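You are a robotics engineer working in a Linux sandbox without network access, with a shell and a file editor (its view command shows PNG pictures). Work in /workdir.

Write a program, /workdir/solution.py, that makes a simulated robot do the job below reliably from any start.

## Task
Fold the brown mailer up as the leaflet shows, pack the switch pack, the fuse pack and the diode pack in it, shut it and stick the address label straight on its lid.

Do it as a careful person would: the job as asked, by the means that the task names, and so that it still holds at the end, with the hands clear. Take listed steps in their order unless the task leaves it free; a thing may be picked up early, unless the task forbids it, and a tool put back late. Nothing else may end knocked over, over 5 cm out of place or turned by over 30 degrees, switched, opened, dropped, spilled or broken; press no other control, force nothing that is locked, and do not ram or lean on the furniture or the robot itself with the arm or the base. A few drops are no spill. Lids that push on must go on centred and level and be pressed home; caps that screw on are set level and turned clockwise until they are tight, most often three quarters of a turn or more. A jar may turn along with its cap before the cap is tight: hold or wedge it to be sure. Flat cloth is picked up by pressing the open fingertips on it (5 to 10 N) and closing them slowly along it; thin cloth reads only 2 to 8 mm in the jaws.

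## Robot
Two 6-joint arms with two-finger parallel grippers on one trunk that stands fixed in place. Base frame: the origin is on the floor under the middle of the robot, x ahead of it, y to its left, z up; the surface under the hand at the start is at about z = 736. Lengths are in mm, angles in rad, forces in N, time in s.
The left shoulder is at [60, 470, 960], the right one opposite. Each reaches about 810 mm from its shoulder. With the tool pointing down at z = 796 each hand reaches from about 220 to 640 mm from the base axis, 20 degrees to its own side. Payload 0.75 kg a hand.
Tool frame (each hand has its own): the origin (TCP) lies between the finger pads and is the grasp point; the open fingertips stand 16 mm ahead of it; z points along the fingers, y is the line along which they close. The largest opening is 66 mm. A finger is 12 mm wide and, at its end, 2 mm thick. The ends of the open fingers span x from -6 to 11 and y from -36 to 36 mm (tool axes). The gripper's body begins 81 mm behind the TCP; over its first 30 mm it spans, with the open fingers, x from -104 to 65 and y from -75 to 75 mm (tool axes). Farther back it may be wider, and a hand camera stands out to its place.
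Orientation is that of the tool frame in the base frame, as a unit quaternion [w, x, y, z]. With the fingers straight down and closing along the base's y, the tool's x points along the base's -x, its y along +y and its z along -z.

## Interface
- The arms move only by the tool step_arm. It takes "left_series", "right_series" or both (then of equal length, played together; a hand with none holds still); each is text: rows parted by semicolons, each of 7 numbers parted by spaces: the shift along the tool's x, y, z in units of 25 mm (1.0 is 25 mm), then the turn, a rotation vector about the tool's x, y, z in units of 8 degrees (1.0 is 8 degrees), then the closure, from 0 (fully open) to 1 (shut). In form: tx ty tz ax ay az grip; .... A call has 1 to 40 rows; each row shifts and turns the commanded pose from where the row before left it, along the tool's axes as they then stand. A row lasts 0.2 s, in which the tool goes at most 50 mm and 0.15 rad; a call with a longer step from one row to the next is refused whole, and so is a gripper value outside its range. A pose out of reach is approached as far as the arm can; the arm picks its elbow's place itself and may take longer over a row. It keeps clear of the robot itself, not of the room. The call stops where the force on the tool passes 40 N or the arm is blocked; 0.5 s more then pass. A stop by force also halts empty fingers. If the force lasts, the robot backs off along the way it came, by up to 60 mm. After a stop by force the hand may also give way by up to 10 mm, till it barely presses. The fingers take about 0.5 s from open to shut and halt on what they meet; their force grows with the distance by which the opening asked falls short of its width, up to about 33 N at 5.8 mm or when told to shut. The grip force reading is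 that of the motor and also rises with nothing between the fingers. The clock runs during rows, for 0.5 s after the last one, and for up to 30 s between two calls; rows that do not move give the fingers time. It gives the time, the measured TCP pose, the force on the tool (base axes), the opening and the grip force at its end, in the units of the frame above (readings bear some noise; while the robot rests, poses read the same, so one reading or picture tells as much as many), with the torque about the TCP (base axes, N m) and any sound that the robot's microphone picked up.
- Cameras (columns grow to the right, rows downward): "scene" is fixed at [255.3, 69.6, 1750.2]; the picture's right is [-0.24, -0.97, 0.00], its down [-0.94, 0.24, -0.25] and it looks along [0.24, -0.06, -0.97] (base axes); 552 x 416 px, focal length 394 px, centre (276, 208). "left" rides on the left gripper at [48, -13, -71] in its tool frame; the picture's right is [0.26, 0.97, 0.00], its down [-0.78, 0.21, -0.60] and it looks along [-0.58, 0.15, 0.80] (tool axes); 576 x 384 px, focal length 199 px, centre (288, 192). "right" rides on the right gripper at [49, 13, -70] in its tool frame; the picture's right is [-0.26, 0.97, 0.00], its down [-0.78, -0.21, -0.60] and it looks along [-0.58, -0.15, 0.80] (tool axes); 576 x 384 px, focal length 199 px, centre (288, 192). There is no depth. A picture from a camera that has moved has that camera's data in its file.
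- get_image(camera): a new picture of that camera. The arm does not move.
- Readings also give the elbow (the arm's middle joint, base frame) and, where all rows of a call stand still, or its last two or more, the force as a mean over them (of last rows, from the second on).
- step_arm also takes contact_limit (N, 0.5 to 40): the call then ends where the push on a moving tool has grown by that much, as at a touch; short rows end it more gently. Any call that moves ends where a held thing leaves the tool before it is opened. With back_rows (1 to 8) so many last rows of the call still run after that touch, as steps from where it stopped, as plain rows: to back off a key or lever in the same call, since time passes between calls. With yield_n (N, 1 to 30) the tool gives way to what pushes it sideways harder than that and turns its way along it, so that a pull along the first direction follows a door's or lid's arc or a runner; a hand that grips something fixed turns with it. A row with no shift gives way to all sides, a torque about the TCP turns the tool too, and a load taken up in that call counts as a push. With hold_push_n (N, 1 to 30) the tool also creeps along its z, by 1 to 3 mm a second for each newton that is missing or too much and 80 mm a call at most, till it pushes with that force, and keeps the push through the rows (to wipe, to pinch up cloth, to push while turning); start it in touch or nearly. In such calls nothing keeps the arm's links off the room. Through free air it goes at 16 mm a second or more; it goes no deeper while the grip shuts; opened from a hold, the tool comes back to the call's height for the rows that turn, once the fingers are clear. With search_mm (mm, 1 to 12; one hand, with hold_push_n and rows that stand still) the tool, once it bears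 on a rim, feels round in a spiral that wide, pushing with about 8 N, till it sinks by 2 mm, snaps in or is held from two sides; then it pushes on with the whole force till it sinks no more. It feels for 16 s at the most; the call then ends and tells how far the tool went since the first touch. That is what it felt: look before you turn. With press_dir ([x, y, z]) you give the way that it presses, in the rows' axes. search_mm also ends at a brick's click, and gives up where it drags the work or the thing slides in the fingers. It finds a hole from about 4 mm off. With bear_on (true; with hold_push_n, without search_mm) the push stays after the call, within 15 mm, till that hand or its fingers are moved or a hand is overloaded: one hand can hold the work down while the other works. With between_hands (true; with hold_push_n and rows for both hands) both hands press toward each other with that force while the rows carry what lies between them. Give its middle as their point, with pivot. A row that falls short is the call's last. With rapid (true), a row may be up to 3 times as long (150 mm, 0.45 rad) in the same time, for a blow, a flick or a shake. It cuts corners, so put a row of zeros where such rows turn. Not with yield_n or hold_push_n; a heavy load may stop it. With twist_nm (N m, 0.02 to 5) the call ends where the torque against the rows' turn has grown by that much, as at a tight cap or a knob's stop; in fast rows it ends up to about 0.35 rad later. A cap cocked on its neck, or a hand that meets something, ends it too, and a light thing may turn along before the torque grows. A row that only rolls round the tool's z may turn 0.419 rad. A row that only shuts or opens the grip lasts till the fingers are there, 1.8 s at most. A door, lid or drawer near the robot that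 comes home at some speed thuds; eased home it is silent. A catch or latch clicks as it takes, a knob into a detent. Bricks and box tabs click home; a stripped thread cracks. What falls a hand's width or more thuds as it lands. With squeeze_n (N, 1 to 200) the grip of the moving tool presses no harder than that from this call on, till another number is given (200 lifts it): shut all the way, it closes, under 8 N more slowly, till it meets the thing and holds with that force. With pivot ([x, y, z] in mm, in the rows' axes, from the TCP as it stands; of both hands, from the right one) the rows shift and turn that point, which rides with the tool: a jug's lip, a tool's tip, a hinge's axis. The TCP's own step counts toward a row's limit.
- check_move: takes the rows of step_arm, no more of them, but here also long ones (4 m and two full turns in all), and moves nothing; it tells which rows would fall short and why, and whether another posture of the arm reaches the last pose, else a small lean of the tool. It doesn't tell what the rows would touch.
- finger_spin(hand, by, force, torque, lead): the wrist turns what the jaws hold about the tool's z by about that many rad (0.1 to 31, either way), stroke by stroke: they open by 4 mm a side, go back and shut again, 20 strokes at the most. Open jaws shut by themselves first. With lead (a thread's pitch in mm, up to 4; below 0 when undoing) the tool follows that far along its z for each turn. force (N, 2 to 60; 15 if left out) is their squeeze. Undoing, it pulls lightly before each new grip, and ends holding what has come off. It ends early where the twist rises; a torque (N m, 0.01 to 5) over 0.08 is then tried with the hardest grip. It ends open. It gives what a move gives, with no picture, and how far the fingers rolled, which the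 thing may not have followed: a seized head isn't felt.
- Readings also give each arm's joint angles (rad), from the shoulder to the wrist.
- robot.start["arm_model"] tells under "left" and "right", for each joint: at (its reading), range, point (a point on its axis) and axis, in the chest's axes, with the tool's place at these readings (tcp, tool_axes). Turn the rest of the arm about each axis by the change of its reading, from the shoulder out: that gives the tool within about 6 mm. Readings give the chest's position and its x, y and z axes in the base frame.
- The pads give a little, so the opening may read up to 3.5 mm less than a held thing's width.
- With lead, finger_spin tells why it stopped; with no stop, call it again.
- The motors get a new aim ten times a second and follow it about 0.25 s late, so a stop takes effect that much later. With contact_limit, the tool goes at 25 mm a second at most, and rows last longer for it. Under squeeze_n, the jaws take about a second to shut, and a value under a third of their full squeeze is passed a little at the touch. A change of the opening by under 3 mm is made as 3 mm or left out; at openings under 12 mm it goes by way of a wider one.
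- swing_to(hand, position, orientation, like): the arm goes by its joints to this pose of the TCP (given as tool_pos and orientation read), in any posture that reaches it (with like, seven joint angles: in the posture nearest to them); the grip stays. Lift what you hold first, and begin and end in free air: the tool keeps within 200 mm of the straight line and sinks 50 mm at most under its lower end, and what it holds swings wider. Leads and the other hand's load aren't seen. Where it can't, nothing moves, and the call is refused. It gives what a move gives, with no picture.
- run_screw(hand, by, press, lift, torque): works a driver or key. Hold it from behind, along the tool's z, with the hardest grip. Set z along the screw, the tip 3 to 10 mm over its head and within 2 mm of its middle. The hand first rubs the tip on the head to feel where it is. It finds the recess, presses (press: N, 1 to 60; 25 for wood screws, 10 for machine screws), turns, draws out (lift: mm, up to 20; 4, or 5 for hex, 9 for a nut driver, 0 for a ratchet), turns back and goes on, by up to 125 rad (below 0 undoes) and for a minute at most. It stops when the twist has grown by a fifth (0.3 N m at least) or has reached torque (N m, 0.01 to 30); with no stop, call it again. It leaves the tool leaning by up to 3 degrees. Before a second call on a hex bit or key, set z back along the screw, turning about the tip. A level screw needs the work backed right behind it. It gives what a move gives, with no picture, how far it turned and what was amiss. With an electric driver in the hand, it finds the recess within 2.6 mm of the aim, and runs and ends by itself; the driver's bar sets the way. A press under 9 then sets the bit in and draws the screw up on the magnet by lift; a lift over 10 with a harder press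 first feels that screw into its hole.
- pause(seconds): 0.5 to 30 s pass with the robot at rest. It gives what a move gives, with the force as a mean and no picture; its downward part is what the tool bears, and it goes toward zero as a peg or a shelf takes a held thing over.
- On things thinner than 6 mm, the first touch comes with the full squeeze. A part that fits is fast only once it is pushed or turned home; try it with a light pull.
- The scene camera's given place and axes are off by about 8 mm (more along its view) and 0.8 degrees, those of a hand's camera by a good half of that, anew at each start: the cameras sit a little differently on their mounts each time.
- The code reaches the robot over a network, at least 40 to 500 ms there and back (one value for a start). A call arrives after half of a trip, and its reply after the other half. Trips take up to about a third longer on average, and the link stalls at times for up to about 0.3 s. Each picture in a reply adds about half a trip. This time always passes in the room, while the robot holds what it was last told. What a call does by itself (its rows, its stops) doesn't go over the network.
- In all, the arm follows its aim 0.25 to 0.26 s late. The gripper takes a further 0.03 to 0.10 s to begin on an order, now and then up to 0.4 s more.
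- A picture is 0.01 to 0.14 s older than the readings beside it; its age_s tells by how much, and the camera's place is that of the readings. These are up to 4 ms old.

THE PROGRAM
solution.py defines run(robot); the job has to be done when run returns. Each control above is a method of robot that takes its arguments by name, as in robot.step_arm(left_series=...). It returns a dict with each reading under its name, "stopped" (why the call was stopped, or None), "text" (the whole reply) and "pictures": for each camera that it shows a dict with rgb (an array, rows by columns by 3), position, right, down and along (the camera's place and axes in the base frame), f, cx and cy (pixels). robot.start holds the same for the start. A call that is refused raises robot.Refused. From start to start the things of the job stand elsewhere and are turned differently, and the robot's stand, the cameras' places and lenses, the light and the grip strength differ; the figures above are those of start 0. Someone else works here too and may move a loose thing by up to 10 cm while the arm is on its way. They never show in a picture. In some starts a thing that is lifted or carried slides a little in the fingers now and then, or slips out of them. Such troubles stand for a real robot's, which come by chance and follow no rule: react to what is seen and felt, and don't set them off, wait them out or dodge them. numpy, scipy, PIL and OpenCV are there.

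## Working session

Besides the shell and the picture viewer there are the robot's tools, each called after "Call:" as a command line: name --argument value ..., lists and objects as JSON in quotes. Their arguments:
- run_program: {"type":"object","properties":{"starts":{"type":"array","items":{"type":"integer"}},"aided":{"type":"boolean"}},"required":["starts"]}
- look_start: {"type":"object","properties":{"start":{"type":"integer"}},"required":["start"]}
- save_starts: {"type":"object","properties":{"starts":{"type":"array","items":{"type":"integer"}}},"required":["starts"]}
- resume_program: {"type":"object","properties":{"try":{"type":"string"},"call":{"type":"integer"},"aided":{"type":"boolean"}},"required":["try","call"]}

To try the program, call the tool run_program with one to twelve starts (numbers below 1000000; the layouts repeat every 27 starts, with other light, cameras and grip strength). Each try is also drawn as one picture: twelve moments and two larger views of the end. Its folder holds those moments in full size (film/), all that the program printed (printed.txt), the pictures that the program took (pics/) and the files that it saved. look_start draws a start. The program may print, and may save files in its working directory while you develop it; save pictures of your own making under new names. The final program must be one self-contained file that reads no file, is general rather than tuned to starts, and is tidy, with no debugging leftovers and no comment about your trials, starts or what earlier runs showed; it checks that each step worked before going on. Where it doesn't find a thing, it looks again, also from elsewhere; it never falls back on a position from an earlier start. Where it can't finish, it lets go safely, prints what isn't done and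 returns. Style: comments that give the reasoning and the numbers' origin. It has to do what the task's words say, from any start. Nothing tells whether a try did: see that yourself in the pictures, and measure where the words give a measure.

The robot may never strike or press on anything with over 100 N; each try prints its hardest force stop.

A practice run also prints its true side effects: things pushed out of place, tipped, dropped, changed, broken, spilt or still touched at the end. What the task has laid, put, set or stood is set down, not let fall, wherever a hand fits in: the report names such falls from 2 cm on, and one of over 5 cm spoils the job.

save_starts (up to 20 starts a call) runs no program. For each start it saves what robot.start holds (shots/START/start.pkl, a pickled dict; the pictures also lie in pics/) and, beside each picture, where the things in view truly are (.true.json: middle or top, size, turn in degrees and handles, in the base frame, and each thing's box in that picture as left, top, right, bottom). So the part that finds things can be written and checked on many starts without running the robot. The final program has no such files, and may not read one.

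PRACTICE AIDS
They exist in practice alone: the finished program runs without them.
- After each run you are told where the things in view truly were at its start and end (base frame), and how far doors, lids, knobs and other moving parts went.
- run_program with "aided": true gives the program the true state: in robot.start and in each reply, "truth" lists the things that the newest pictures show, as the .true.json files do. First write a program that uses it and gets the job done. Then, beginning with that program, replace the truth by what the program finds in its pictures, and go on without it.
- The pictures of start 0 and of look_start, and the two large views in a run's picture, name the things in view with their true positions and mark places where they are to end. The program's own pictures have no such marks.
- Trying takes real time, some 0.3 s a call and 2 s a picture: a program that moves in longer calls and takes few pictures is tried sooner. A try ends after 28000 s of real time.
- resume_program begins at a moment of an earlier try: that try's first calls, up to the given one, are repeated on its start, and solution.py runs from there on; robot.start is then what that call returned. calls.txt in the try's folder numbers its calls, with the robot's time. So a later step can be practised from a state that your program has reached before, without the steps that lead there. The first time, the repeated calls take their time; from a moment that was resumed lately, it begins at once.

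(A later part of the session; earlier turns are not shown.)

```bash
cd /workdir && cat src/50_room.py src/55_strokes.py src/58_planning.py
```

```text
# ---------------------------------------------------------------------------
# The other things on the table
# ---------------------------------------------------------------------------

PACKS = {'switch pack': (56.0, 40.0), 'fuse pack': (52.0, 32.0), 'diode pack': (58.0, 36.0)}
PACK_HEIGHT = 16.0
LABEL = (70.0, 46.0)
LABEL_HEIGHT = 75.5
# The label lies on its feeder's front edge; the feeder's middle is this far along the label's y.
FEEDER, FEEDER_BEHIND = (120.0, 120.0), 60.0

# How things look from above: rectangles round one middle, with colours divided by the table's.
WHITE = (1.6, 1.4, 1.25)
LOOKS = {name: [(size, colour), (np.multiply(size, (0.89, 0.74)), WHITE)] for (name, size), colour
         in zip(PACKS.items(), ((0.35, 0.6, 1.05), (1.5, 0.35, 0.27), (0.5, 0.9, 0.48)))}
LOOKS['label'] = [(FEEDER, (0.5, 0.47, 0.45)), (LABEL, WHITE)]


def hues(rgb, brightness):
    """Two colour ratios and the brightness, with the given weight; all are 0 on the table."""
    red, green, blue = np.moveaxis(rgb, 2, 0)
    grey = rgb.mean(2)
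    return np.dstack([(red - blue) / (grey + 0.1), (2 * green - red - blue) / (grey + 0.1), brightness * (grey - 1)])


def spot(view, name, near, spread, yaws, cell):
    """Find a pack or the label by its looks; near is at the height of its top.
    Gives the correlation and the pose of its top."""
    width, brightness = (100, 3.0) if name == 'label' else (80, 0.4)

    def draw(yaw, ticks):
        local = apply(turn(Z, -yaw), np.stack(np.meshgrid(ticks, ticks, [0.0]), -1)[:, :, 0])
        rgb = np.ones(local.shape)
        for size, colour in LOOKS[name]:
            inside = (np.divide(size, 2) - abs(local[..., :2])).min(-1)
            rgb += (colour - rgb) * np.clip(inside / cell + 0.5, 0, 1)[..., None]
        return hues(cv2.GaussianBlur(rgb, (0, 0), 0.8), brightness)

    return best_match(view, hues(view.rgb, brightness), draw, width, np.asarray(near), spread, yaws, cell,
                      cv2.TM_CCOEFF_NORMED)


def disc(radius):
    return cv2.getStructuringElement(cv2.MORPH_ELLIPSE, (2 * int(radius) + 1,) * 2)


def morph(mask, operation, radius):
    return cv2.morphologyEx(mask.astype(np.uint8), operation, disc(radius)) > 0


def rectangle_corners(size, z=0.0):
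    return np.array([(-1, -1, 1), (1, -1, 1), (1, 1, 1), (-1, 1, 1)]) * [size[0] / 2, size[1] / 2, z]


class Room:
    """What hands and mailer have to keep clear of, as plan views with a height each.

    A thing's picture, cast on the table from the scene camera, covers its true
    footprint, so the plans err on the safe side."""

    CELL = 4.0
    XS, YS = np.arange(-200, 1200, CELL), np.arange(-1100, 1100, CELL)
    # The robot's mounting plate ends at this x and z; a turret stands under each shoulder.
    PLATE_X, PLATE_Z, TURRET = 187.0, 833.0, 85.0

    def __init__(self, view, mailer, packs, label):
        self.table_z = mailer.pose[2, 3]
        self.places = np.stack(np.meshgrid(self.XS, self.YS, [self.table_z], indexing='ij'), -1)[:, :, 0]
        pixels = view.project(self.places)
        bare = (cv2.GaussianBlur(abs(view.warmth), (0, 0), 1) < 0.085) & view.table & (view.grey > 0.5)
        plate = self.places[..., 0] < self.PLATE_X
        bare = self.large(morph((view.sample(bare, pixels) > 0.5) & ~plate, cv2.MORPH_OPEN, 2))
        hull = cv2.convexHull(self.places[bare][:, :2].astype(np.float32))
        hull = cv2.approxPolyDP(hull, 6, True)[:, 0]
        sides = np.roll(hull, -1, 0) - hull
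        self.inward = -unit(sides[sides[:, 0].argmin()])  # along the table's left edge
        rightward = self.inward[::-1] * [1, -1]
        self.off_table = self.distances(self.polygon(hull))
        self.from_edge = self.distances(~self.polygon(hull))
        # The table goes on behind the leaflets and to the right of the picture.
        top = self.polygon(np.concatenate([hull + a * self.inward + b * rightward
                                           for a in (0, 500) for b in (0, 500)]))
        known = [mailer.corners(name) for name in NAMES]
        known += [apply(pose, rectangle_corners(PACKS[name])) for name, pose in packs.items()]
        feeder = np.concatenate([apply(label, rectangle_corners(FEEDER, z) + FEEDER_BEHIND * Y)
                                 for z in (0, -LABEL_HEIGHT)])
        known += [feeder, apply(label, rectangle_corners(LABEL))]
        known = np.any([self.polygon(view.ground(view.project(c), self.table_z)) for c in known], 0)
        things = morph(top & ~plate & ~morph(bare, cv2.MORPH_DILATE, 1) & ~morph(known, cv2.MORPH_DILATE, 3),
                       cv2.MORPH_OPEN, 3)
        depth = self.places[..., :2] @ self.inward - (hull @ self.inward).min()
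        turrets = np.any([norm((self.places - s) * LEVEL) < self.TURRET for s in SHOULDER.values()], 0)
        # Small things are as low as the wooden block, large ones as the torch; the leaflets stand at the back.
        self.layers = {'things': (self.distances(things), self.table_z + 40),
                       'large things': (self.distances(self.large(things)), self.table_z + 82),
                       'leaflets': (self.distances(self.large(things & (depth > 400))), self.table_z + 270),
                       'feeder': (self.distances(self.polygon(feeder)), label[2, 3]),
                       'label': (self.distances(self.polygon(apply(label, rectangle_corners(LABEL)))), label[2, 3]),
                       'plate': (self.distances(plate), self.PLATE_Z),
                       'turrets': (self.distances(turrets), 1000.0)}
        self.put_packs(packs)

    def put_packs(self, packs):
        plan = np.zeros(self.places.shape[:2], bool)
        for name, pose in packs.items():
            plan |= self.polygon(apply(pose, rectangle_corners(PACKS[name])))
        self.layers['packs'] = (self.distances(plan), self.table_z + PACK_HEIGHT)

    def polygon(self, points):
        """The plan of the points' convex hull."""
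        cells = np.rint((points[:, :2] - [self.XS[0], self.YS[0]]) / self.CELL).astype(np.int32)
        plan = np.zeros(self.places.shape[:2], np.uint8)
        return cv2.fillConvexPoly(plan, cv2.convexHull(cells[:, ::-1].copy()), 1) > 0

    def large(self, plan):
        """The plan's connected patches of more than 80 cm2."""
        labels, _ = ndimage.label(plan)
        return plan & (np.bincount(labels.ravel())[labels] * self.CELL ** 2 > 8000)

    def distances(self, plan):
        cells = cv2.distanceTransform((~plan).astype(np.uint8), cv2.DIST_L2, cv2.DIST_MASK_PRECISE)
        return np.minimum(cells, 1000) * np.float32(self.CELL)

    def cells(self, points):
        return tuple(np.clip((points[..., k] - ticks[0]) / self.CELL + 0.5, 0, len(ticks) - 1).astype(np.int32)
                     for k, ticks in enumerate((self.XS, self.YS)))

    def clearance(self, balls, layers=None):
        """The least gap between a set of balls and the things in the room."""
        cells, nearest = self.cells(balls), np.inf
        for distances, top in (self.layers[name] for name in layers or self.layers):
            nearest = np.minimum(nearest, distances[cells] ** 2 + np.maximum(balls[..., 2] - top, 0) ** 2)
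        return (np.sqrt(nearest) - balls[..., 3]).min(-1)

    def crowding(self, mailer, stations):
        """How badly the mailer, in its present shape, lies at these stations: from 0 (well) to 1 (not at all)."""
        rim = apply(mailer.at(np.eye(4)).frames[EDGE_PANEL], EDGE_POINT)[::3]
        rim = moved_balls(stations, np.c_[rim, np.zeros(len(rim))])
        raised = rim[:, rim[0, :, 2] > self.table_z + 25]
        corners = moved_balls(stations, np.c_[PANELS['bottom'].outline, np.zeros((4, 2))])
        tight = [(35 - self.clearance(rim, ('things', 'large things', 'feeder'))) / 30,
                 np.minimum((20 - self.clearance(rim, ('packs',))) / 20, 0.95),  # a pack may at worst be nudged
                 self.off_table[self.cells(corners)].max(1) / 45,
                 self.off_table[self.cells(rim)].max(1) / 400]
        if raised.size:
            tight.append((30 - self.clearance(raised, ('plate', 'label', 'leaflets'))) / 25)
        return np.max(tight, 0)
# ---------------------------------------------------------------------------
# Strokes: what a hand does, told in the mailer's frame
# ---------------------------------------------------------------------------
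# A stroke can be made in many ways, with the hand leaning this way or that.
# All of them are worked out together, so that the arms can take their pick.

DOWN = turn(Y, 180)
BOTH = (1, -1)
ALL_ROUND = np.arange(0, 360, 15)

# axes: the tool's orientation.  spot: where it touches, on the flat blank.  finger: the
# one that touches (+-1, along the tool's y).  follow: the share of a panel's turn that the tool makes too.
Ways = namedtuple('Ways', 'axes spot finger follow cost')
# A pose on a stroke, for each way.  shape is how the mailer is bent by then;
# the hand has to be clear of all its panels but those named in touching.
Key = namedtuple('Key', 'tool gap shape touching speed push wait', defaults=((), 60.0, NO_PUSH, 0.0))


def leaning(azimuth, elevation, roll):
    """The orientation that has the wrist in this direction from the tip.  At roll 180
    the big camera is uppermost; at 90 the finger +1 is, at 270 the finger -1."""
    return turn(Z, azimuth) @ turn(Y, 90 - np.asarray(elevation)) @ DOWN @ turn(Z, -np.asarray(roll))


def all_ways(spots, azimuths, elevations, rolls, fingers=(1,), follows=(0,)):
    spot, azimuth, elevation, roll, finger, follow = map(np.array, zip(*itertools.product(
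        spots, azimuths, elevations, rolls, fingers, follows)))
    return Ways(leaning(azimuth, elevation, roll), spot.astype(float), finger, follow, np.zeros(len(spot)))


def some(ways, index):
    return Ways(*(values[index] for values in ways))


def fingertip(finger, gap):
    return TIP + np.multiply.outer(finger, Y) * gap / 2


def touching(axes, finger, gap, point, toward):
    """The tool pose in which the fingertip's corner that leads in this direction is at the point."""
    lead = np.clip(8 * dot(axes[..., :3, 0], toward), -1, 1)
    return placed(axes, fingertip(finger, gap) + np.multiply.outer(lead, X) * np.ptp(TIP_X) / 2, point)


def backed_off(key, back=30.0, up=12.0):
    return key._replace(tool=shift(up * Z) @ key.tool @ shift(-back * Z), speed=100.0, push=NO_PUSH, wait=0.0)


class Stroke:
    """The ways in which keys_for(shape, ways) leaves the hand clear of table and mailer."""

    def __init__(self, shape, ways, keys_for, also_clear_of=(), fingers=(1,)):
        self.keys_for = keys_for
        keys = keys_for(shape, ways)
        middle = keys[len(keys) // 2]
        room, alive = np.full(len(ways.cost), np.inf), np.arange(len(ways.cost))
        for key in keys[len(keys) // 2:] + keys[:len(keys) // 2] + [middle._replace(shape=s) for s in also_clear_of]:
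            hand = hand_balls(key.gap)
            balls = moved_balls(key.tool[alive], hand)
            gaps = np.minimum(key.shape.distance(balls[..., :3], [n for n in NAMES if n not in key.touching]),
                              balls[..., 2]) - hand[:, 3]
            # The farther from the working tip, the less sure is a ball's place relative to the card.
            tips = fingertip(np.outer(fingers, ways.finger[alive]), key.gap)
            wanted = np.clip(0.15 * norm(hand[:, :3] - tips[:, :, None]).min(0), 0, 12)
            room[alive] = np.minimum(room[alive], ((gaps + 1) / (wanted + 1)).min(1))
            alive = alive[room[alive] > 0.3]
        self.ways = some(ways._replace(cost=ways.cost + 2 * np.maximum(1 - room, 0)), alive)
        self.keys = [key._replace(tool=key.tool[alive]) for key in keys]

    def thinned(self, count):
        """A copy with no more than that many ways, cheap ones by preference."""
        kept = np.argsort(self.ways.cost + np.random.default_rng(0).uniform(0, 3, len(self.ways.cost)))[:count]
        thin = copy.copy(self)
        thin.ways, thin.keys = some(self.ways, kept), [key._replace(tool=key.tool[kept]) for key in self.keys]
        return thin

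    def single(self, index, shape):
        """The keys of one way, for the mailer's shape as it is known now."""
        return [key._replace(tool=key.tool[0]) for key in self.keys_for(shape, some(self.ways, [index]))]


def pressing(shape, spots, also_clear_of=()):
    """The shut fingertips come down on one of these spots (in the mailer's frame)."""
    def keys_for(shape, ways):
        on = Key(touching(ways.axes, 1, 0, ways.spot, -Z), 0, shape)
        return [backed_off(on, 20, 25), on]

    ways = all_ways(spots, ALL_ROUND[::2], (43, 54, 68), (90, 135, 180, 225, 270))
    return Stroke(shape, ways, keys_for, also_clear_of)


def flap_length(name):
    panel = PANELS[name]
    return ((panel.outline - panel.hinge[:2]) @ panel.outward[:2]).max()


def spots_on(name, out, along, z=0.0):
    """Points of the blank that far out from a panel's hinge and along it; z = 0 is the underside."""
    panel = PANELS[name]
    return [panel.hinge * LEVEL + o * panel.outward + a * hinge_axis(name) + z * Z
            for o in np.atleast_1d(out) for a in along]


def scooping(name, spots, azimuths, elevations, follows=(0,)):
    """Ways with the hand open and leaning outward, where the lower finger does the work."""
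    ways = all_ways(spots, heading(PANELS[name].outward) + np.array(azimuths), elevations, (90, 270), follows=follows)
    askew = 1 + dot(unit(ways.axes[:, :3, 2] * LEVEL), PANELS[name].outward)
    return ways._replace(finger=-np.sign(ways.axes[:, 2, 1]), cost=4 * askew)


def prying(shape, name, spots, goal=50.0):
    """Raise a flap that lies flat, by one of these spots on its cut edge.

    No finger gets under 3 mm card on a table.  But the open hand just spans a flap: one
    fingertip stands on the hinge, the other pad grips the cut edge, and the hand rocks over."""
    outward = PANELS[name].outward

    def keys_for(shape, ways):
        pivot = ways.spot * LEVEL + CARD * Z + (2.5 - OPEN - TIP_THICKNESS) * outward
        flat = touching(ways.axes, -ways.finger, OPEN + 2 * TIP_THICKNESS, pivot, -Z)

        def key(angle):
            bent = shape.bent({name: max(angle, 0)})
            return Key(shift(pivot) @ turn(hinge_axis(name), angle) @ shift(-pivot) @ flat, OPEN, bent)

        # At -2.2 degrees the outer fingertip just clears the table.
        keys = [key(angle) for angle in np.linspace(-2.2, goal, 5)]
        return [backed_off(keys[0], 0, 30), *keys, backed_off(keys[-1], 15, 20)]

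    ways = all_ways(spots, [heading(outward) + 90], (55, 70, 90, 110, 125), (0, 180))
    ways = ways._replace(finger=np.rint(ways.axes[:, :3, 1] @ outward), cost=10 * (1 + ways.axes[:, 2, 2]))
    return Stroke(shape, ways, keys_for, fingers=BOTH)


def sweeping(shape, name, ways, goal, gap=0.0, dwell=0.0, lead=6.0, rubbing=(), back_to=0.0):
    """Push a panel's underside, without sliding on it, until the hinges have the goal's
    angles; dwell; then ease off along the same arc, to the share back_to of the way."""
    def keys_for(shape, ways):
        def key(share, off=0.0):
            bent = shape.bent({n: (1 - share) * shape.angles[n] + share * goal[n] for n in goal})
            frame = bent.frame[name]
            axis = rotate(frame, hinge_axis(next(iter(goal))))
            axes = turn(axis, ways.follow * share * sum(goal[n] - shape.angles[n] for n in goal)) @ ways.axes
            point = apply(frame, ways.spot - off * Z)
            point[:, 2] = np.maximum(point[:, 2], 3.0)
            return Key(touching(axes, ways.finger, gap, point, frame[:3, 2]), gap, bent, rubbing)

        first, last = key(0, lead), key(back_to, lead)
        arc = [key(share) for share in np.linspace(0, 1, 7)[1:]]
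        home = [key(share) for share in np.linspace(1, back_to, 5)[1:-1]]
        return [backed_off(first), first, *arc[:-1], arc[-1]._replace(wait=dwell), *home, last, backed_off(last)]

    return Stroke(shape, ways, keys_for)


def standing_walls(shape):
    return []
# ---------------------------------------------------------------------------
# Planning: which arm, which way, and where the mailer has to lie for it
# ---------------------------------------------------------------------------
# A task is one stroke, or two for the two hands (the second mostly holds the
# mailer down).  A station is a pose of the mailer on the table.

# mismatch tells from the two hands' spots what it costs to use them together.
Task = namedtuple('Task', 'strokes mismatch', defaults=(lambda a, b: 0,))
Part = namedtuple('Part', 'arm stroke way')


def way_costs(room, arm, stroke, stations):
    """How awkward each way of the stroke is for the arm, by station and way; inf if it cannot be done."""
    wrists = np.array([apply(key.tool, -HAND * Z) for key in stroke.keys], np.float32)
    shoulders = apply(inverse(stations), arm.shoulder).astype(np.float32)
    station, way = np.nonzero(np.all([norm(w - shoulders[:, None]) < 598 for w in wrists], 0))
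    strain, before = np.zeros(len(way)), None
    for key in stroke.keys:
        tool = stations[station] @ key.tool[way]
        q = arm.solve(tool)
        tip = apply(tool, fingertip(stroke.ways.finger[way], key.gap))
        # Each of these is 1 at its limit and 0 where there is room to spare.
        tight = [1 - joint_margin(q) / 0.12,
                 (35 - room.clearance(moved_balls(tool, hand_balls(key.gap)[SPARSE]))) / 25,
                 (abs(q - (q if before is None else before)).max(-1) - 0.5) / 0.4,
                 (40 - room.from_edge[room.cells(tip)]) / 25 * (tip[:, 2] < room.table_z + 8)]
        strain = np.max([strain, *tight], 0)
        station, way, strain, before = (values[strain < 1] for values in (station, way, strain, q))
    costs = np.full((len(stations), len(stroke.ways.cost)), np.inf)
    # The arms were calibrated with the forearm rolled by up to 1.6 rad.
    costs[station, way] = stroke.ways.cost[way] + 4 * strain ** 2 + 0.3 * before[:, 3] ** 2
    return costs


def swept_balls(arm, stroke, ways, station):
    """The room that the arm takes in the course of each of these ways."""
    keys = stroke.keys[::-1][::1 + len(stroke.keys) // 8]
    return np.concatenate([arm.balls(arm.solve(station @ key.tool[ways]), key.gap, SPARSE) for key in keys], -2)


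def cheapest(costs, count):
    order = np.argsort(costs)[:count]
    return order[np.isfinite(costs[order])]


def pair_up(arms, task, costs, stations):
    """The cheapest ways that keep the arms clear of each other at all these stations.  Gives the cost and the parts."""
    strokes = task.strokes
    # A little chance in the short list keeps it from being all of one kind.
    ways = [cheapest(c + np.random.default_rng(0).uniform(0, 3, len(c)), 100) for c in costs]
    if not all(map(len, ways)):
        return np.inf, None
    if len(strokes) == 1:
        return costs[0].min(), [Part(arms[0], strokes[0], costs[0].argmin())]
    total = (costs[0][ways[0], None] + costs[1][ways[1]]
             + task.mismatch(strokes[0].ways.spot[ways[0], None], strokes[1].ways.spot[ways[1]]))
    first, second = ([swept_balls(*part, station).astype(np.float32) for station in stations]
                     for part in zip(arms, strokes, ways))
    best = (np.inf, None)
    for k, row in enumerate(total):
        worth = np.flatnonzero(row < best[0])
        if len(worth):
            apart = np.min([balls_apart(a[k], b[worth]) for a, b in zip(first, second)], 0)
            row = row[worth] + np.where(apart > 10, 4 * np.maximum((35 - apart) / 25, 0) ** 2, np.inf)
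            if row.min() < best[0]:
                best = (row.min(), list(map(Part, arms, strokes, (ways[0][k], ways[1][worth[row.argmin()]]))))
    return best


def cast_task(room, arms, task, station):
    """Share a task out among the arms.  Gives the cost and the parts."""
    return min((pair_up(order, task, [way_costs(room, *part, station[None])[0] for part in zip(order, task.strokes)],
                        [station]) for order in (arms, arms[::-1])), key=lambda option: option[0])


# Two fingertips turn the blank without slipping if they press small panels at least this far apart.
DRAG_SPREAD = 240.0


def lying_spots(shape):
    """The middles of the small panels that lie flat on the table, on their top face."""
    return np.reshape([shape.corners(name).mean(0) * LEVEL + CARD * Z for name in NAMES
                       if shape.corners(name)[:, 2].max() < 6 and name.endswith(('ear', 'wing', 'er wall'))], (-1, 3))


def hold_strain(room, shape, stations):
    """Roughly how hard it is to get hold of the mailer at these stations: from 0 (easy) to 1 (impossible)."""
    def reach(points, farthest):
        return [1 + (norm((points - shoulder) * LEVEL) - farthest) / 60 for shoulder in SHOULDER.values()]

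    spots = lying_spots(shape)
    there = apply(stations[:, None], spots)
    left, right = np.maximum(reach(there, 660), (45 - room.from_edge[room.cells(there)]) / 25)
    a, b = np.nonzero(norm(spots - spots[:, None]) > DRAG_SPREAD)
    strain = np.maximum(left[:, a], right[:, b]).min(1, initial=1)
    if standing_walls(shape):
        strain = np.minimum(strain, np.min(reach(stations[:, :3, 3], 580), 0))
    return strain


class Stations:
    """A grid of stations, and the shortest way to slide the mailer to each of them."""

    TICKS = np.arange(200, 621, 20.0), np.arange(-420, 161, 20.0), np.arange(0, 360, 10.0)
    LEVER = 2.5  # mm of sliding that a degree of turning counts as

    def __init__(self, room, mailer):
        self.room, self.start = room, mailer.pose
        x, y, yaw = np.meshgrid(*self.TICKS, indexing='ij')
        self.poses = lying(x, y, room.table_z, yaw).reshape(-1, 4, 4)
        self.crowding = np.concatenate([room.crowding(mailer, part) for part in np.array_split(self.poses, 30)])
        self.crowding = np.maximum(self.crowding, hold_strain(room, mailer.at(np.eye(4)), self.poses))
        toll = np.where(self.crowding < 1, 1 + 30 * self.crowding ** 2, np.inf)
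        index = np.arange(x.size).reshape(x.shape)
        links = []
        for step in itertools.product((-1, 0, 1), repeat=3):
            a, b = index.ravel(), np.roll(index, step, (0, 1, 2)).ravel()
            length = self.apart(self.poses[a], self.poses[b])
            links.append(np.c_[a, b, length * np.where(length > 0, toll[b], 0)][length < 40])
        near = np.flatnonzero(self.apart(self.poses, self.start) < 36)
        links.append(np.c_[np.full(len(near), x.size), near, (self.apart(self.poses[near], self.start) + 1) * toll[near]])
        a, b, length = np.concatenate(links).T
        use = np.isfinite(length) & (length > 0)
        graph = sparse.csr_matrix((length[use], (a[use].astype(int), b[use].astype(int))), (x.size + 1,) * 2)
        effort, self.previous = dijkstra(graph, indices=x.size, return_predecessors=True)
        self.effort = effort[:-1]

    @classmethod
    def apart(cls, a, b):
        return np.hypot(norm(a[..., :2, 3] - b[..., :2, 3]), cls.LEVER * wrap(yaw_of(a) - yaw_of(b)))

    def track(self, goal):
        """The poses on the way from the start to a station."""
        if goal == len(self.poses):
            return self.start[None]
        return np.concatenate([self.track(self.previous[goal]), self.poses[[goal]]])

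    def best_for(self, arms, tasks, random):
        """The track to a station that serves the first of the tasks and as many as possible of those after it."""
        open_to = np.flatnonzero(np.isfinite(self.effort))
        stations = random.permutation(open_to)[:1500]
        costs = self.effort[stations] / 200 + 6 * self.crowding[stations] ** 2
        rounds = []
        for task in tasks:
            alone = np.array([[way_costs(self.room, arm, stroke.thinned(60), self.poses[stations]).min(1, initial=np.inf)
                               for stroke in task.strokes] for arm in arms])
            costs = costs + (alone[:, 0] + alone[::-1, 1:].sum(1)).min(0)
            keep = cheapest(costs, 400)
            if not len(keep):
                break
            stations, costs = stations[keep], costs[keep]
            rounds.append((task, stations, costs))
        # So far each arm was taken by itself; the best few stations now have to pass the full test.
        served = {}
        for _, stations, _ in rounds:
            for station in stations[[k * k for k in range(8) if k * k < len(stations)]]:
                if station not in served:
                    costs = (cast_task(self.room, arms, task, self.poses[station])[0] for task, _, _ in rounds)
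                    gains = np.cumsum([9 - cost for cost in itertools.takewhile(np.isfinite, costs)])
                    served[station] = max(gains, default=-np.inf) - self.effort[station] / 200 - 6 * self.crowding[station] ** 2
        if max(served.values(), default=-np.inf) == -np.inf:
            raise Setback('there is no place on the table where the arms can do this')
        return self.track(max(served, key=served.get))
```

```bash
cd /workdir && cat src/60_bench.py src/65_handling.py src/70_folding.py; cat dev/hooks.py dev/aid.py dev/mock.py dev/x_back.py
```

```text
# ---------------------------------------------------------------------------
# The bench: knowing where things are, and getting about among them
# ---------------------------------------------------------------------------

# With these joints a hand hangs in front of its shoulder, out of the scene camera's way.
PARKED = np.array([0.0, -0.09, 1.78, 0.0, 1.45, 0.0])
# How large the errors in Arm.set_errors are expected to be, from the robot's description.
ERROR_SIZES = np.repeat([0.03, 0.03, 0.008, 4.0, 0.005, 3.0], 3)


class Bench:
    def __init__(self, robot):
        self.rig = Rig(robot)
        self.random = np.random.default_rng(0)
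        self.mailer = self.room = self.label = None
        self.packs = {}  # those still on the table

    @property
    def shape(self):
        return self.mailer.at(np.eye(4))

    # Getting about

    def clearance(self, arm, joints, gap, other_balls):
        balls = arm.balls(joints, gap)
        nearest = np.minimum(self.mailer.distance(balls[..., :3]), balls[..., 2] - self.rig.table_z)
        return np.min([(nearest - balls[..., 3]).min(-1), self.room.clearance(balls),
                       balls_apart(balls, other_balls)], 0)

    def route(self, arm, goal, gap, other_balls, wanted=30.0):
        """Joints that lead to the goal and keep clear of everything, or None.  Detours
        lift the arm at the shoulder near either end and, failing that, stray at random."""
        lift = -np.eye(6)[1]
        detours = [[]] + [[arm.q + a * lift, goal + b * lift] for a, b in
                          sorted(itertools.product((0.0, 0.12, 0.3, 0.55), repeat=2), key=sum)[1:]]
        stray = self.random.normal(size=(120, 3, 6)) * [0.2, 0.1, 0.25, 0.2, 0.2, 0.2]
        detours += [[arm.q + a + 0.15 * lift, (arm.q + goal) / 2 + b + 0.5 * lift, goal + c + 0.15 * lift]
                    for a, b, c in stray]
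        best = (np.inf, None)
        for detour in detours:
            stops = [arm.q, *(np.clip(q, JOINT_LOW, JOINT_HIGH) for q in detour), goal]
            joints = np.concatenate([[arm.q]] + [joint_line(a, b) for a, b in zip(stops, stops[1:])])
            fine = ndimage.zoom(joints, (3, 1), order=1, mode='nearest')
            clear = np.min([self.clearance(arm, fine, g, other_balls) for g in {arm.gap, gap}], 0)
            # Near its ends the route cannot be much clearer than they are.
            way = np.r_[0, np.cumsum(norm(np.diff(arm.tool(fine)[:, :3, 3], axis=0)))]
            needed = np.minimum(wanted, np.minimum(clear[0] + 0.15 * way, clear[-1] + 0.15 * (way[-1] - way)))
            lack = (needed - clear).max()
            if lack < best[0] and clear.min() > min(6, clear[0] - 2, clear[-1] - 2):
                best = (lack, joints[1:])
                if lack < 3:
                    break
        return best[1]

    def travel(self, goals, wanted=30.0):
        """Bring one or both arms to their goals, each given as (joints, opening)."""
        for order in itertools.permutations(goals):
            standing = {arm: arm.balls(arm.q, arm.gap) for arm in self.rig.arms}
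            paths = []
            for arm in order:
                joints = self.route(arm, *goals[arm], standing[self.rig.other(arm)], wanted)
                if joints is None:
                    break
                standing[arm] = arm.balls(*goals[arm])
                arm.trim = arm.trim / 3  # most of it belonged to the old posture
                paths.append(Path(arm).through(joints, goals[arm][1], NO_PUSH).wait())
            else:
                steps = np.arange(max(len(path.rows) for path in paths))
                swept = [path.arm.balls(np.array([row.q for row in path.rows]).take(steps, 0, mode='clip'), OPEN)
                         for path in paths]
                for together in [paths] if balls_apart(swept[0], swept[-1]).min() > 25 else zip(paths):
                    self.rig.move(*together)
                return
        raise Setback('there is no clear way for the arms')

    def park(self, *arms):
        self.travel({arm: (PARKED, OPEN) for arm in arms or self.rig.arms})

    def viewpoints(self, arm, target, distances, clear=40.0, elevations=(40, 88)):
        """Random postures in which the hand's camera has the target in the part
        of its picture that the fingers leave free."""
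        count = 1500
        axes = leaning(*self.random.uniform([0, elevations[0], 0], [360, elevations[1], 360], (count, 3)).T)
        aim = turn(X, self.random.uniform(-25, -5, count)) @ turn(Y, self.random.uniform(-15, 15, count))
        camera = shift(target) @ axes @ shift(np.outer(self.random.uniform(*distances, count), -Z)) @ aim
        joints = arm.solve(camera @ inverse(arm.mount))
        joints = joints[(joint_margin(joints) > 0.1) & (abs(joints[:, 3]) < 1.6)]
        other = self.rig.other(arm)
        return joints[self.clearance(arm, joints, OPEN, other.balls(other.q, other.gap)) > clear]

    # Finding things

    def survey(self, view):
        """Find the packs, the label and the obstacles in a scene picture taken with the arms parked."""
        z = self.rig.table_z
        found = {name: spot(view, name, (480, 50, z + PACK_HEIGHT), 330, range(0, 180, 10), 3) for name in PACKS}
        score, self.label = spot(view, 'label', (560, 100, z + LABEL_HEIGHT), 280, range(-175, 0, 5), 3)
        self.packs = {name: pose for name, (score, pose) in found.items()}
        self.room = Room(view, self.mailer, self.packs, self.label)

    def calibrate(self):
        """The flat blank is a target of known shape.  Pictures of it from many postures
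        give each arm's errors, the table's height and the scene camera's true pose."""
        rig = self.rig
        scene = rig.view()
        score, self.mailer = search(scene, Mailer(shift([450, -130, rig.table_z])), 300, range(0, 360, 4))
        if score < 0.6:
            raise Setback('the blank is not in sight')
        self.survey(scene)
        sightings = {arm: self.sight_blank(arm) for arm in rig.arms}

        def misfit(x):
            rows = [x[4:]]
            for arm, errors in zip(rig.arms, x[4:].reshape(2, -1)):
                arm.set_errors(errors * ERROR_SIZES)
                readings, cameras, weights = sightings[arm]
                off = twist_of(inverse(lying(*x[:4]) @ cameras) @ arm.tool(readings + arm.zero) @ arm.mount)
                rows.append(np.einsum('nij,nj->ni', weights, off).ravel())
            return np.concatenate(rows)

        first = np.r_[self.mailer.pose[:3, 3], yaw_of(self.mailer.pose), np.zeros(2 * len(ERROR_SIZES))]
        best = optimize.least_squares(misfit, first, loss='soft_l1', f_scale=2.0).x
        scatter = np.sqrt(np.mean(misfit(best) ** 2))
        for arm in rig.arms:
            arm.q = arm.joints()
        rig.table_z, self.mailer = best[2], Mailer(lying(*best[:4]))
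        scene = rig.view()
        self.locate_camera(scene, 40)
        rig.scene_pose = scene.pose = self.mailer.pose @ scene.pose
        self.survey(scene)
        return scatter

    def locate_camera(self, view, spread):
        """Give the view its pose in the flat blank's frame."""
        _, seen = search(view, self.mailer, spread, yaw_of(self.mailer.pose) + np.arange(-10, 11, 2))
        view.pose = inverse(seen.pose) @ view.pose
        return fit_camera(view, Mailer())

    def sight_blank(self, arm, count=11):
        """Joint readings, camera poses in the blank's frame and their weights, from postures far apart."""
        postures = np.concatenate([self.viewpoints(arm, apply(self.mailer.pose, [x, y, 0]), (170, 330), 70, (30, 88))
                                   for x, y in ((0, 0), (0, 140), (-80, 40), (80, 40))])
        chosen = [arm.q]
        for _ in range(count):
            apart = norm((postures[:, None] - chosen) * [3, 3, 3, 1.2, 1.5, 0.6]).min(1)
            chosen.append(postures[apart.argmax()])
        sightings, chosen = [], chosen[1:]
        while chosen:
            self.travel({arm: (chosen.pop(np.argmin(norm(np.array(chosen) - arm.q))), OPEN)}, wanted=60)
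            view = self.rig.view(arm)
            information, fitting = self.locate_camera(view, 70)
            if fitting > 70:
                # The encoders' steps alone leave 1.5 mrad and 0.4 mm.
                doubt = np.linalg.inv(information) + np.diag(np.repeat([0.0015, 0.4], 3) ** 2)
                sightings.append((arm.joints() - arm.zero, view.pose, np.linalg.cholesky(np.linalg.inv(doubt)).T))
        self.park(arm)
        if len(sightings) < 6:
            raise Setback(f'the {arm.name} camera saw too little of the blank')
        return tuple(map(np.array, zip(*sightings)))

    def look(self, *arms):
        """Bring the mailer's pose up to date from the scene camera and these arms' cameras."""
        for arm in self.rig.arms:
            arm.foot = arm.usual_foot
        views = [self.rig.view(arm) for arm in (None, *arms)]
        _, found = search(views[0], self.mailer, 130, yaw_of(self.mailer.pose) + np.arange(-30, 31, 3))
        if norm(found.pose[:3, 3] - self.mailer.pose[:3, 3]) > 8 or abs(yaw_of(inverse(found.pose) @ self.mailer.pose)) > 4:
            self.mailer = found
        self.mailer, _ = fit_mailer(views[:1], self.mailer, (5, 3, 2))
        self.mailer, fitting = fit_mailer(views, self.mailer)
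        # What is left of an arm's errors in this posture shows in how far its camera had to give.
        for arm, view in zip(arms, views[1:]):
            arm.foot = view.pose @ inverse(arm.tool() @ arm.mount) @ arm.foot
        return fitting
# ---------------------------------------------------------------------------
# Handling the mailer
# ---------------------------------------------------------------------------

# Card grips the table about as hard as it is pressed on it, and a fingertip grips card a little better.
HOLDING_FORCE, DRAGGING_FORCE = 16.0, 8.0


class Handler(Bench):
    def keys(self, part):
        """A part's keys in the room, for the mailer as it is known now."""
        pose = self.mailer.pose
        return [key._replace(tool=pose @ key.tool, push=rotate(pose, key.push))
                for key in part.stroke.single(part.way, self.shape)]

    def path(self, part, keys):
        path = Path(part.arm)
        for key in keys:
            path.line(key.tool, key.speed, fingertip(part.stroke.ways.finger[part.way], key.gap), key.gap, key.push)
            path.wait(key.wait)
        return path

    def approach(self, parts):
        """Bring the hands to their first keys.  Tells whether the mailer still lies where it did."""
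        firsts = {part.arm: self.keys(part)[0] for part in parts}
        self.travel({**{arm: (PARKED, OPEN) for arm in self.rig.arms},
                     **{arm: (arm.solve(key.tool), key.gap) for arm, key in firsts.items()}})
        before = self.mailer.pose
        self.look(*firsts)
        return Stations.apart(before, self.mailer.pose) < 12

    def engage(self, task, later=()):
        """Make ready for a task, sliding the mailer if need be to where it and later ones can be done."""
        later = iter(later)
        for _ in range(8):
            cost, parts = cast_task(self.room, self.rig.arms, task, self.mailer.pose)
            if cost > 7:
                later, tasks = itertools.tee(later)
                track = Stations(self.room, self.mailer).best_for(self.rig.arms, itertools.chain([task], tasks), self.random)
                if not parts or Stations.apart(track[0], track[-1]) > 25:
                    self.slide(track)
                    continue
            if self.approach(parts):
                return parts
        raise Setback('the mailer does not get to where it can be worked on')

    def press(self, parts, force):
        """Bring pressing fingertips down on the card."""
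        tools = [self.keys(part)[-1].tool for part in parts]
        self.rig.move(*[Path(part.arm).line(shift(6 * Z) @ tool).wait() for part, tool in zip(parts, tools)])
        self.rig.settle(*[part.arm for part in parts], within=2.5)
        self.rig.move(*[Path(part.arm).line(tool, 20).wait(0.4, push=-force * Z) for part, tool in zip(parts, tools)])

    def lift_off(self, *arms, gap=None):
        """Take the load off where the hands are, then draw them back."""
        self.rig.move(*[Path(arm).through([arm.joints()], push=NO_PUSH).wait(gap=gap).by(8 * Z, 15 if gap else 40)
                        .line(shift(25 * Z) @ arm.tool() @ shift(-20 * Z)) for arm in arms], squeeze_n=200)

    def slide(self, track):
        """Slide the mailer along the track, taking a new hold whenever the arms can go no farther."""
        for _ in range(8):
            pose = self.mailer.pose
            if Stations.apart(pose, track[-1]) < 12:
                return
            track = np.concatenate([[pose], track[min(Stations.apart(track, pose).argmin() + 1, len(track) - 1):]])
            parts, count = self.hold_for(track)
            if self.approach(parts):
                self.drag(parts, np.concatenate([[self.mailer.pose], track[1:count]]))
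                self.look(*[part.arm for part in parts])

    def hold_for(self, track):
        """The hold with which the mailer gets farthest along the track, and to which pose."""
        task = Task([pressing(self.shape, lying_spots(self.shape))] * 2,
                    lambda a, b: np.where(norm(a - b) > DRAG_SPREAD, 0, np.inf))
        costs = [np.maximum.accumulate(way_costs(self.room, arm, task.strokes[0], track)) for arm in self.rig.arms]
        for limit, count in itertools.product((5, 20), range(len(track), 1, -1)):
            cost, parts = pair_up(self.rig.arms, task, [c[count - 1] for c in costs], track[:count][::-3])
            if cost < limit:
                return parts, count
        raise Setback('the arms find no hold to slide the mailer by')

    def drag(self, parts, track):
        holds = [inverse(track[0]) @ self.keys(part)[-1].tool for part in parts]
        self.press(parts, DRAGGING_FORCE)
        poses = np.concatenate([between(a, b, np.linspace(0, 1, int(Stations.apart(a, b) / 12) + 2)[1:])
                                for a, b in zip(track, track[1:])])
        paths = [Path(part.arm) for part in parts]
        for path, hold in zip(paths, holds):
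            ahead = unit(np.diff(apply(np.concatenate([track[:1], poses]) @ hold, TIP), axis=0))
            for q, direction in zip(path.arm.solve(poses @ hold), ahead):
                path.through([q], push=DRAGGING_FORCE * (0.9 * direction - Z))
        self.rig.move(*paths)
        self.mailer = self.mailer.at(track[-1])
        self.lift_off(*[part.arm for part in parts])

    def perform(self, parts):
        """Make the first part's stroke while the other hand, if it has a part, holds the mailer down."""
        self.press(parts[1:], HOLDING_FORCE)
        keys = self.keys(parts[0])
        self.rig.move(self.path(parts[0], keys[:2]).wait())
        self.rig.settle(parts[0].arm, within=1.5)
        self.rig.move(self.path(parts[0], keys[2:]))
        self.lift_off(*[part.arm for part in parts[1:]])

    def pry(self, parts):
        """The squeeze has to carry the flap's edge by friction, yet not make the other fingertip slip."""
        (part,), rig, push = parts, self.rig, -18 * Z
        _, down, *rocking, _ = self.keys(part)
        rig.move(Path(part.arm).line(shift(7 * Z) @ down.tool, 40))
        rig.settle(part.arm, within=1.2)
        rig.move(Path(part.arm).line(down.tool, 15).wait(0.6, push=push).wait(gap=0).wait(1.2), squeeze_n=9.5)
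        for key in rocking:
            rig.move(self.path(part, [key._replace(gap=0, push=push, speed=20)]))
            if part.arm.reading('gripper_width') < 48:  # the edge has slipped out
                break
        self.lift_off(part.arm, gap=OPEN)
# ---------------------------------------------------------------------------
# The folds
# ---------------------------------------------------------------------------

UPPER_ROLLS = (90, 135, 180, 225, 270)


def on_card(xs, ys):
    return [(sign * x, y, CARD) for sign in BOTH for x in xs for y in ys]


def out_of_line(a, b):
    """A push that is far to one side of the hold twists the blank up."""
    return (abs(a[..., 0] - b[..., 0]) / 90) ** 4


def pry_tuck(shape):
    return Task([prying(shape, 'tuck', spots_on('tuck', flap_length('tuck'), (-30, 0, 30)), 42)])


def lift_lid(shape):
    goal = {'back wall': 76, 'lid': 25}
    ways = scooping('tuck', spots_on('tuck', 46, (-30, 0, 30)), range(-45, 46, 15), (32, 40))
    return Task([sweeping(shape, 'tuck', ways, goal, OPEN, lead=14, rubbing=('tuck',), back_to=0.4),
                 pressing(shape, on_card((20, 60), (-15, 20)), [shape.bent(goal)])], out_of_line)


def crease_back_wall(shape, depth):
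    goal = {'back wall': depth}
    ways = all_ways(spots_on('lid', (15, 35), (-58, 58)), range(45, 136, 15), (15, 22, 30, 42), UPPER_ROLLS,
                    follows=(0, 0.25, 0.5))
    return Task([sweeping(shape, 'lid', ways, goal, dwell=14, back_to=(80 - shape.angles['back wall']) / (depth - shape.angles['back wall'])),
                 pressing(shape, on_card([138], (-10, 15, 40)), [shape.bent({'back wall': a}) for a in (120, depth)])],
                out_of_line)


def pry_front_wall(shape):
    return Task([prying(shape, 'front wall', spots_on('front wall', flap_length('front wall'), (-55, -25, 25, 55)))])


def crease_front_wall(shape, depth):
    goal = {'front wall': depth}
    ways = scooping('front wall', spots_on('front wall', 52, (-62, 62)), range(-45, 46, 15), (32, 40), (0, 0.2))
    return Task([sweeping(shape, 'front wall', ways, goal, OPEN, dwell=14, lead=12, rubbing=('front wall',),
                          back_to=(82 - shape.angles['front wall']) / (depth - shape.angles['front wall'])),
                 pressing(shape, on_card([138], (-40, -15, 10)), [shape.bent({'front wall': a}) for a in (120, depth)])],
                out_of_line)
# ---- development hooks (not part of the final program) ----
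import pickle, time, os, sys, traceback, json
np.set_printoptions(suppress=True, linewidth=220, precision=1)
SHORT={'front wall':'F','back wall':'B','right front ear':'RFe','right back ear':'RBe','left front ear':'LFe','left back ear':'LBe','right outer wall':'Ro','right wall top':'Rt','right inner wall':'Ri','left outer wall':'Lo','left wall top':'Lt','left inner wall':'Li','lid':'lid','right wing':'Rw','left wing':'Lw','tuck':'tuck'}
def tname(n): return 'brown mailer '+{'tuck':'tuck flap','right wing':'right lid wing','left wing':'left lid wing'}.get(n,n)
def astr(A): return ' '.join(f'{SHORT[k]}{v:.0f}' for k,v in A.items() if k in SHORT and abs(v)>1.5)
B=None
class Spy:
    def __init__(s,robot,n=0):
        s.r=robot; s.start=robot.start; s.Refused=robot.Refused; s.n=n; s.truth={}; s.fresh={}; s.f=open('log.txt','w',buffering=1); s.pk=open('log.pkl','wb'); s.t=0; s.t0=time.time(); s.note(robot.start)
        global SPY; SPY=s
    def note(s,r):
        s.fresh={t['name']:t for t in r.get('truth') or []}; s.truth.update(s.fresh); s.t=r.get('time',s.t)
    def __getattr__(s,k):
        if k.startswith('__'): raise AttributeError(k)
        def call(**kw):
            r=getattr(s.r,k)(**kw); s.n+=1; s.note(r)
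            e={a:b for a,b in r.items() if a!='pictures'}; e.update(n=s.n,call=k,camera=kw.get('camera'),cmd=B and {a.name:(a.sent,a.q,a.sense,a.push,a.zero,a.trim,a.foot,a.mount) for a in B.rig.arms},mailer=B and B.mailer and (B.mailer.pose,B.mailer.angles),true=(s.truth.get('brown mailer'),s.angles()))
            pickle.dump(e,s.pk); s.pk.flush()
            if r.get('stopped'): log('STOP',r['stopped'][:150])
            for l in r.get('text','').split('\n'):
                if 'sound' in l or 'short' in l: log('  >>',l[:200])
            return r
        return call
    def angles(s): return {n:s.truth[tname(n)]['now'] for n in NAMES if tname(n) in s.truth}
    def tstr(s):
        m=s.truth.get('brown mailer')
        return (f"M{[int(v) for v in m['centre']]}/{m['yaw']:.0f}/{m['tilt']:.0f} " if m else '')+astr(s.angles())
def log(*a): print(SPY.n,f'{SPY.t:.0f}s',*a,file=SPY.f)
def save(b,tag):
    rig=b.rig
    st=dict(n=SPY.n,truth=SPY.truth,arms=[dict(a.__dict__) for a in rig.arms],rig={k:v for k,v in rig.__dict__.items() if k not in('robot','left','right','arms')},
            pose=b.mailer.pose,angles=b.mailer.angles,room=b.room.__dict__,rest={k:v for k,v in b.__dict__.items() if k not in('rig','mailer','room')})
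    import gzip; pickle.dump(st,gzip.open(f'state_{SPY.n}.gz','wb',1)); log('SAVED',tag)
def load(b):
    """resume: find the saved state whose readings equal robot.start"""
    import gzip,glob
    for f in [os.environ['STATE']] if 'STATE' in os.environ else open('/workdir/dev/resume.txt').read().split():
        st=pickle.load(gzip.open(f'/workdir/runs/{f}.gz'))
        if all(norm(np.subtract(st['arms'][0]['reply'][k],SPY.start[k]))<3 for k in('left_tool_pos','right_tool_pos')) and abs(st['arms'][0]['reply']['time']-SPY.start['time'])<30: break
    else: raise SystemExit('no state matches')
    SPY.n=st['n']; SPY.truth={**st['truth'],**SPY.truth}
    for a,d in zip(b.rig.arms,st['arms']): a.__dict__.update(d)
    b.rig.__dict__.update(st['rig']); b.mailer=Mailer(st['pose'],st['angles']); b.room=Room.__new__(Room); b.room.__dict__.update(st['room']); b.__dict__.update(st['rest'])
def ps(p): return f'({p[0,3]:.1f},{p[1,3]:.1f})/{yaw_of(p):.1f}'
def wstr(p):
    w=p.stroke.ways; a=w.axes[p.way]; z=-a[:3,2]; az=heading(z); el=np.degrees(np.arcsin(np.clip(z[2],-1,1))); r=-yaw_of(inverse(leaning(az,el,0))@a)%360
    return f'{p.arm.name[0].upper()}@{w.spot[p.way].round().astype(int).tolist()} az{az:.0f} el{el:.0f} r{r:.0f}'.replace(', ',',')
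def tipm(b,arm,finger=0,gap=OPEN): return apply(inverse(b.mailer.pose)@arm.tool(),fingertip(finger,gap))
def fm(b,arm): return rotate(inverse(b.mailer.pose),arm.reading('wrist_force')).round()
def trace(cls,name,show):
    f=getattr(cls,name)
    def g(self,*a,**k):
        r=f(self,*a,**k); t=show(self,r,*a,**k)
        if t: log(name,t)
        return r
    setattr(cls,name,g)
_view=Rig.view
def _aided_view(self,arm=None):
    v=_view(self,arm)
    if B.mailer is not None: B.mailer=B.mailer.bent(SPY.angles())
    return v
Rig.view=_aided_view
LAST=[0]
def show_look(b,r,*a):
    t=SPY.tstr().replace(', ',',')
    if t!=LAST[0]: LAST[0]=t; return f'{ps(b.mailer.pose)} {t}'
trace(Bench,'look',show_look)
trace(Handler,'drag',lambda b,r,parts,track:ps(track[-1]))
trace(Handler,'engage',lambda b,r,*a:' '.join(map(wstr,r)))
def begin(robot,cls):
    global B
    if robot.start['time']>1:
        B=b=cls.__new__(cls); b.rig=Rig.__new__(Rig); b.rig.robot=Spy(robot); b.rig.left,b.rig.right=b.rig.arms=[Arm.__new__(Arm) for _ in range(2)]; load(b)
    else:
        B=b=cls(Spy(robot))
        b.rig.move(*[Path(a).through(joint_line(a.q,PARKED)) for a in b.rig.arms])
        log('scatter',b.calibrate(),ps(b.mailer.pose),b.rig.table_z,SPY.tstr()); save(b,'cal')
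    return b
def run(robot):
    try: main(robot)
    except Exception: log(' < '.join(f'{f.name}:{f.lineno}' for f in traceback.extract_tb(sys.exc_info()[2])[::-1]),repr(sys.exc_info()[1]))
    raise SystemExit('test')
"""dry run of solution.py from a saved state, without physics or pictures: python3 dev/mock.py [state]"""
import sys,os,gzip,pickle; sys.path.insert(0,'/workdir')
os.makedirs('/tmp/mock',exist_ok=True); os.chdir('/tmp/mock')
import solution as S, numpy as np
f=sys.argv[1] if len(sys.argv)>1 else open('/workdir/dev/resume.txt').read().split()[0]
st=pickle.load(gzip.open(f'/workdir/runs/{f}.gz'))
os.environ['STATE']=f
class R:
    start=st['arms'][0]['reply']; Refused=KeyError
def move(self,*paths,**k):
    for p in paths:
        if p.rows:
            for r in p.rows: p.arm.command(r)
    S.SPY.t+=.2*max([len(p.rows) for p in paths],default=0)+1; S.SPY.n+=1
S.Rig.move=move; S.Rig.settle=lambda *a,**k:None; S.Rig.pause=lambda *a:None; S.Arm.joints=lambda s:s.q
S.Bench.look=lambda s,*a,**k:S.log('look',S.ps(s.mailer.pose),S.astr(s.mailer.angles)); S.MOCK=True; S.save=lambda *a:None
_perf=S.Handler.perform; _pry=S.Handler.pry
def after(f):
    def g(b,parts,*a,**k):
        keys=b.keys(parts[0]); A=dict(b.mailer.angles); r=f(b,parts,*a,**k)
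        if b.mailer.angles==A:
            b.mailer=b.mailer.bent({n:max(A[n],.585*(max(k.shape.angles[n] for k in keys)-12)) for n in A})
        return r
    return g
S.Handler.perform=after(_perf); S.Handler.pry=after(_pry)
try: S.run(R)
except SystemExit: pass
print(open('log.txt').read())
STEPS=[(pry_front_wall,'pry',{'front wall':25},lambda A:A['front wall']>14),
 (pry_tuck,'pry',{'tuck':20},lambda A:A['tuck']>13 or A['back wall']>20),
 (lift_lid,'perform',{'back wall':37,'lid':9},lambda A:A['back wall']>25),
 (lambda s:crease_back_wall(s,152),'perform',{'back wall':87},lambda A:A['back wall']>70),
 (lambda s:crease_front_wall(s,152),'perform',{'front wall':87},lambda A:A['front wall']>70)]
def main(robot):
    b=begin(robot,Handler)
    for i,(t,how,out,done) in enumerate(STEPS):
      for k in range(3):
        if done(b.mailer.angles): break
        if k==2: return
        def later():
            s=b.shape.bent(out)
            for t,_,o,_ in STEPS[i+1:]: yield t(s); s=s.bent(o)
        task=t(b.shape); log('step',i,[len(k.ways.cost) for k in task.strokes])
        parts=b.engage(task,later())
        getattr(b,how)(parts); b.look(*[p.arm for p in parts]); save(b,'')
```

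```bash
cd /workdir && time ./go.sh x_back 028_start4/state_51 028_start8/state_52 028_start5/state_52
```

```text
77 172s look (520.0,20.0)/-150.0 F22 tuck18
77 172s step 2 [84, 308]
78 177s look (520.0,20.0)/-150.0 F22 tuck18
78 177s engage R@[30,260,0] az45 el40 r90 L@[20,-15,3] az-90 el68 r135
83 197s look (520.0,20.0)/-150.0 F22 B37 lid8 tuck18
83 197s step 3 [74, 244]
84 204s look (520.0,20.0)/-150.0 F22 B37 lid8 tuck18
84 204s engage R@[58,150,0] az75 el22 r180 L@[138,-10,3] az-30 el43 r180
89 234s look (520.0,20.0)/-150.0 F22 B82 lid8 tuck18
89 234s step 4 [90, 290]
90 244s look (520.0,20.0)/-150.0 F22 B82 lid8 tuck18
90 244s engage L@[62,-104,0] az-120 el40 r270 R@[138,-40,3] az-30 el43 r180
95 271s look (520.0,20.0)/-150.0 F82 B82 lid8 tuck18

real	0m4.468s
user	0m5.312s
sys	0m0.188s
```

Call:
resume_program --try "028_start4" --call 51 --aided true

```text
start 4: the program crashed; ended at 126 s after 11 calls; force stops 1, the hardest at 40 N; side effects: wp box right side is still touched; picture: runs/032_start4/film.png
truly, at the start (base frame, mm): brown mailer middle [550.0, -93.0, 747.0], turned -41.0 degrees; switch pack middle [308.0, 115.0, 753.0], turned 121.0 degrees; brown mailer inside top [552.0, -90.0, 748.0], turned -41.0 degrees; fuse pack middle [647.0, 206.0, 753.0], turned -130.0 degrees; diode pack middle [406.0, 197.0, 753.0], turned -25.0 degrees; address label middle [521.0, 258.0, 821.0], turned -44.0 degrees; brown mailer left front ear middle [419.0, -88.0, 747.0], turned to -0.0 degrees (shut 90.0, open 0.0); brown mailer left wall top middle [436.0, 5.0, 747.0], turned to -0.0 degrees (shut 90.0, open 0.0); brown mailer left inner wall middle [410.0, 27.0, 747.0], turned to -0.0 degrees (shut 90.0, open 0.0);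 brown mailer left outer wall middle [462.0, -18.0, 747.0], turned to -0.0 degrees (shut 90.0, open 0.0); brown mailer front wall middle [496.0, -155.0, 747.0], turned to 0.0 degrees (shut 90.0, open 0.0); label feeder middle [563.0, 301.0, 783.0], turned -44.0 degrees; brown mailer left back ear middle [525.0, 36.0, 747.0], turned to 0.0 degrees (shut 90.0, open 0.0); brown mailer right front ear middle [574.0, -221.0, 747.0], turned to -0.0 degrees (shut 90.0, open 0.0); brown mailer back wall middle [604.0, -30.0, 747.0], turned to -0.0 degrees (shut 90.0, open 0.0); brown mailer left lid wing middle [584.0, 94.0, 747.0], turned to 0.0 degrees (shut 90.0, open 0.0)
truly, at the end (base frame, mm): brown mailer middle [500.0, -42.0, 747.0], turned -84.0 degrees; switch pack middle [308.0, 115.0, 753.0], turned 121.0 degrees; brown mailer inside top [504.0, -42.0, 748.0], turned -84.0 degrees; fuse pack middle [647.0, 206.0, 753.0], turned -130.0 degrees; diode pack middle [406.0, 197.0, 753.0], turned -25.0 degrees; address label middle [521.0, 258.0, 821.0], turned -44.0 degrees; brown mailer right outer wall middle [512.0, -156.0, 747.0], turned to -0.0 degrees (shut 90.0, open 0.0); brown mailer right wall top middle [516.0, -191.0, 747.0], turned to 0.1 degrees (shut 90.0, open 0.0); brown mailer left back ear middle [571.0, 69.0, 747.0], turned to 0.0 degrees (shut 90.0, open 0.0); brown mailer right inner wall middle [520.0, -225.0, 747.0], turned to 0.0 degrees (shut 90.0, open 0.0); brown mailer right front ear middle [430.0, -153.0, 747.0], turned to 0.0 degrees (shut 90.0, open 0.0); brown mailer right back ear middle [592.0, -135.0, 747.0], turned to 0.0 degrees (shut 90.0, open 0.0); brown mailer left lid wing middle [654.0, 70.0, 747.0], turned to 0.0 degrees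 (shut 90.0, open 0.0); brown mailer left wall top middle [484.0, 107.0, 747.0], turned to -0.1 degrees (shut 90.0, open 0.0); brown mailer left inner wall middle [481.0, 141.0, 747.0], turned to 0.1 degrees (shut 90.0, open 0.0); brown mailer left outer wall middle [488.0, 72.0, 747.0], turned to 0.0 degrees (shut 90.0, open 0.0)
truly, parts that move: brown mailer left front ear turns from 90 (shut) to 0 (open) degrees: -0 at the start, -0 to -0 on the way, 0 at the end; brown mailer left wall top turns from 90 (shut) to 0 (open) degrees: -0 at the start, -0.1 to -0 on the way, -0.1 at the end; brown mailer left inner wall turns from 90 (shut) to 0 (open) degrees: -0 at the start, -0 to 0.1 on the way, 0.1 at the end; brown mailer left outer wall turns from 90 (shut) to 0 (open) degrees: -0 at the start, -0 to -0 on the way, 0 at the end; brown mailer front wall turns from 90 (shut) to 0 (open) degrees: 0 at the start, 0 to 0 on the way, 0 at the end; brown mailer left back ear turns from 90 (shut) to 0 (open) degrees: 0 at the start, 0 to 0 on the way, 0 at the end; brown mailer right front ear turns from 90 (shut) to 0 (open) degrees: -0 at the start, -0 to -0 on the way, 0 at the end; brown mailer back wall turns from 90 (shut) to 0 (open) degrees: -0 at the start, -0 to -0 on the way, -0 at the end
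test
```

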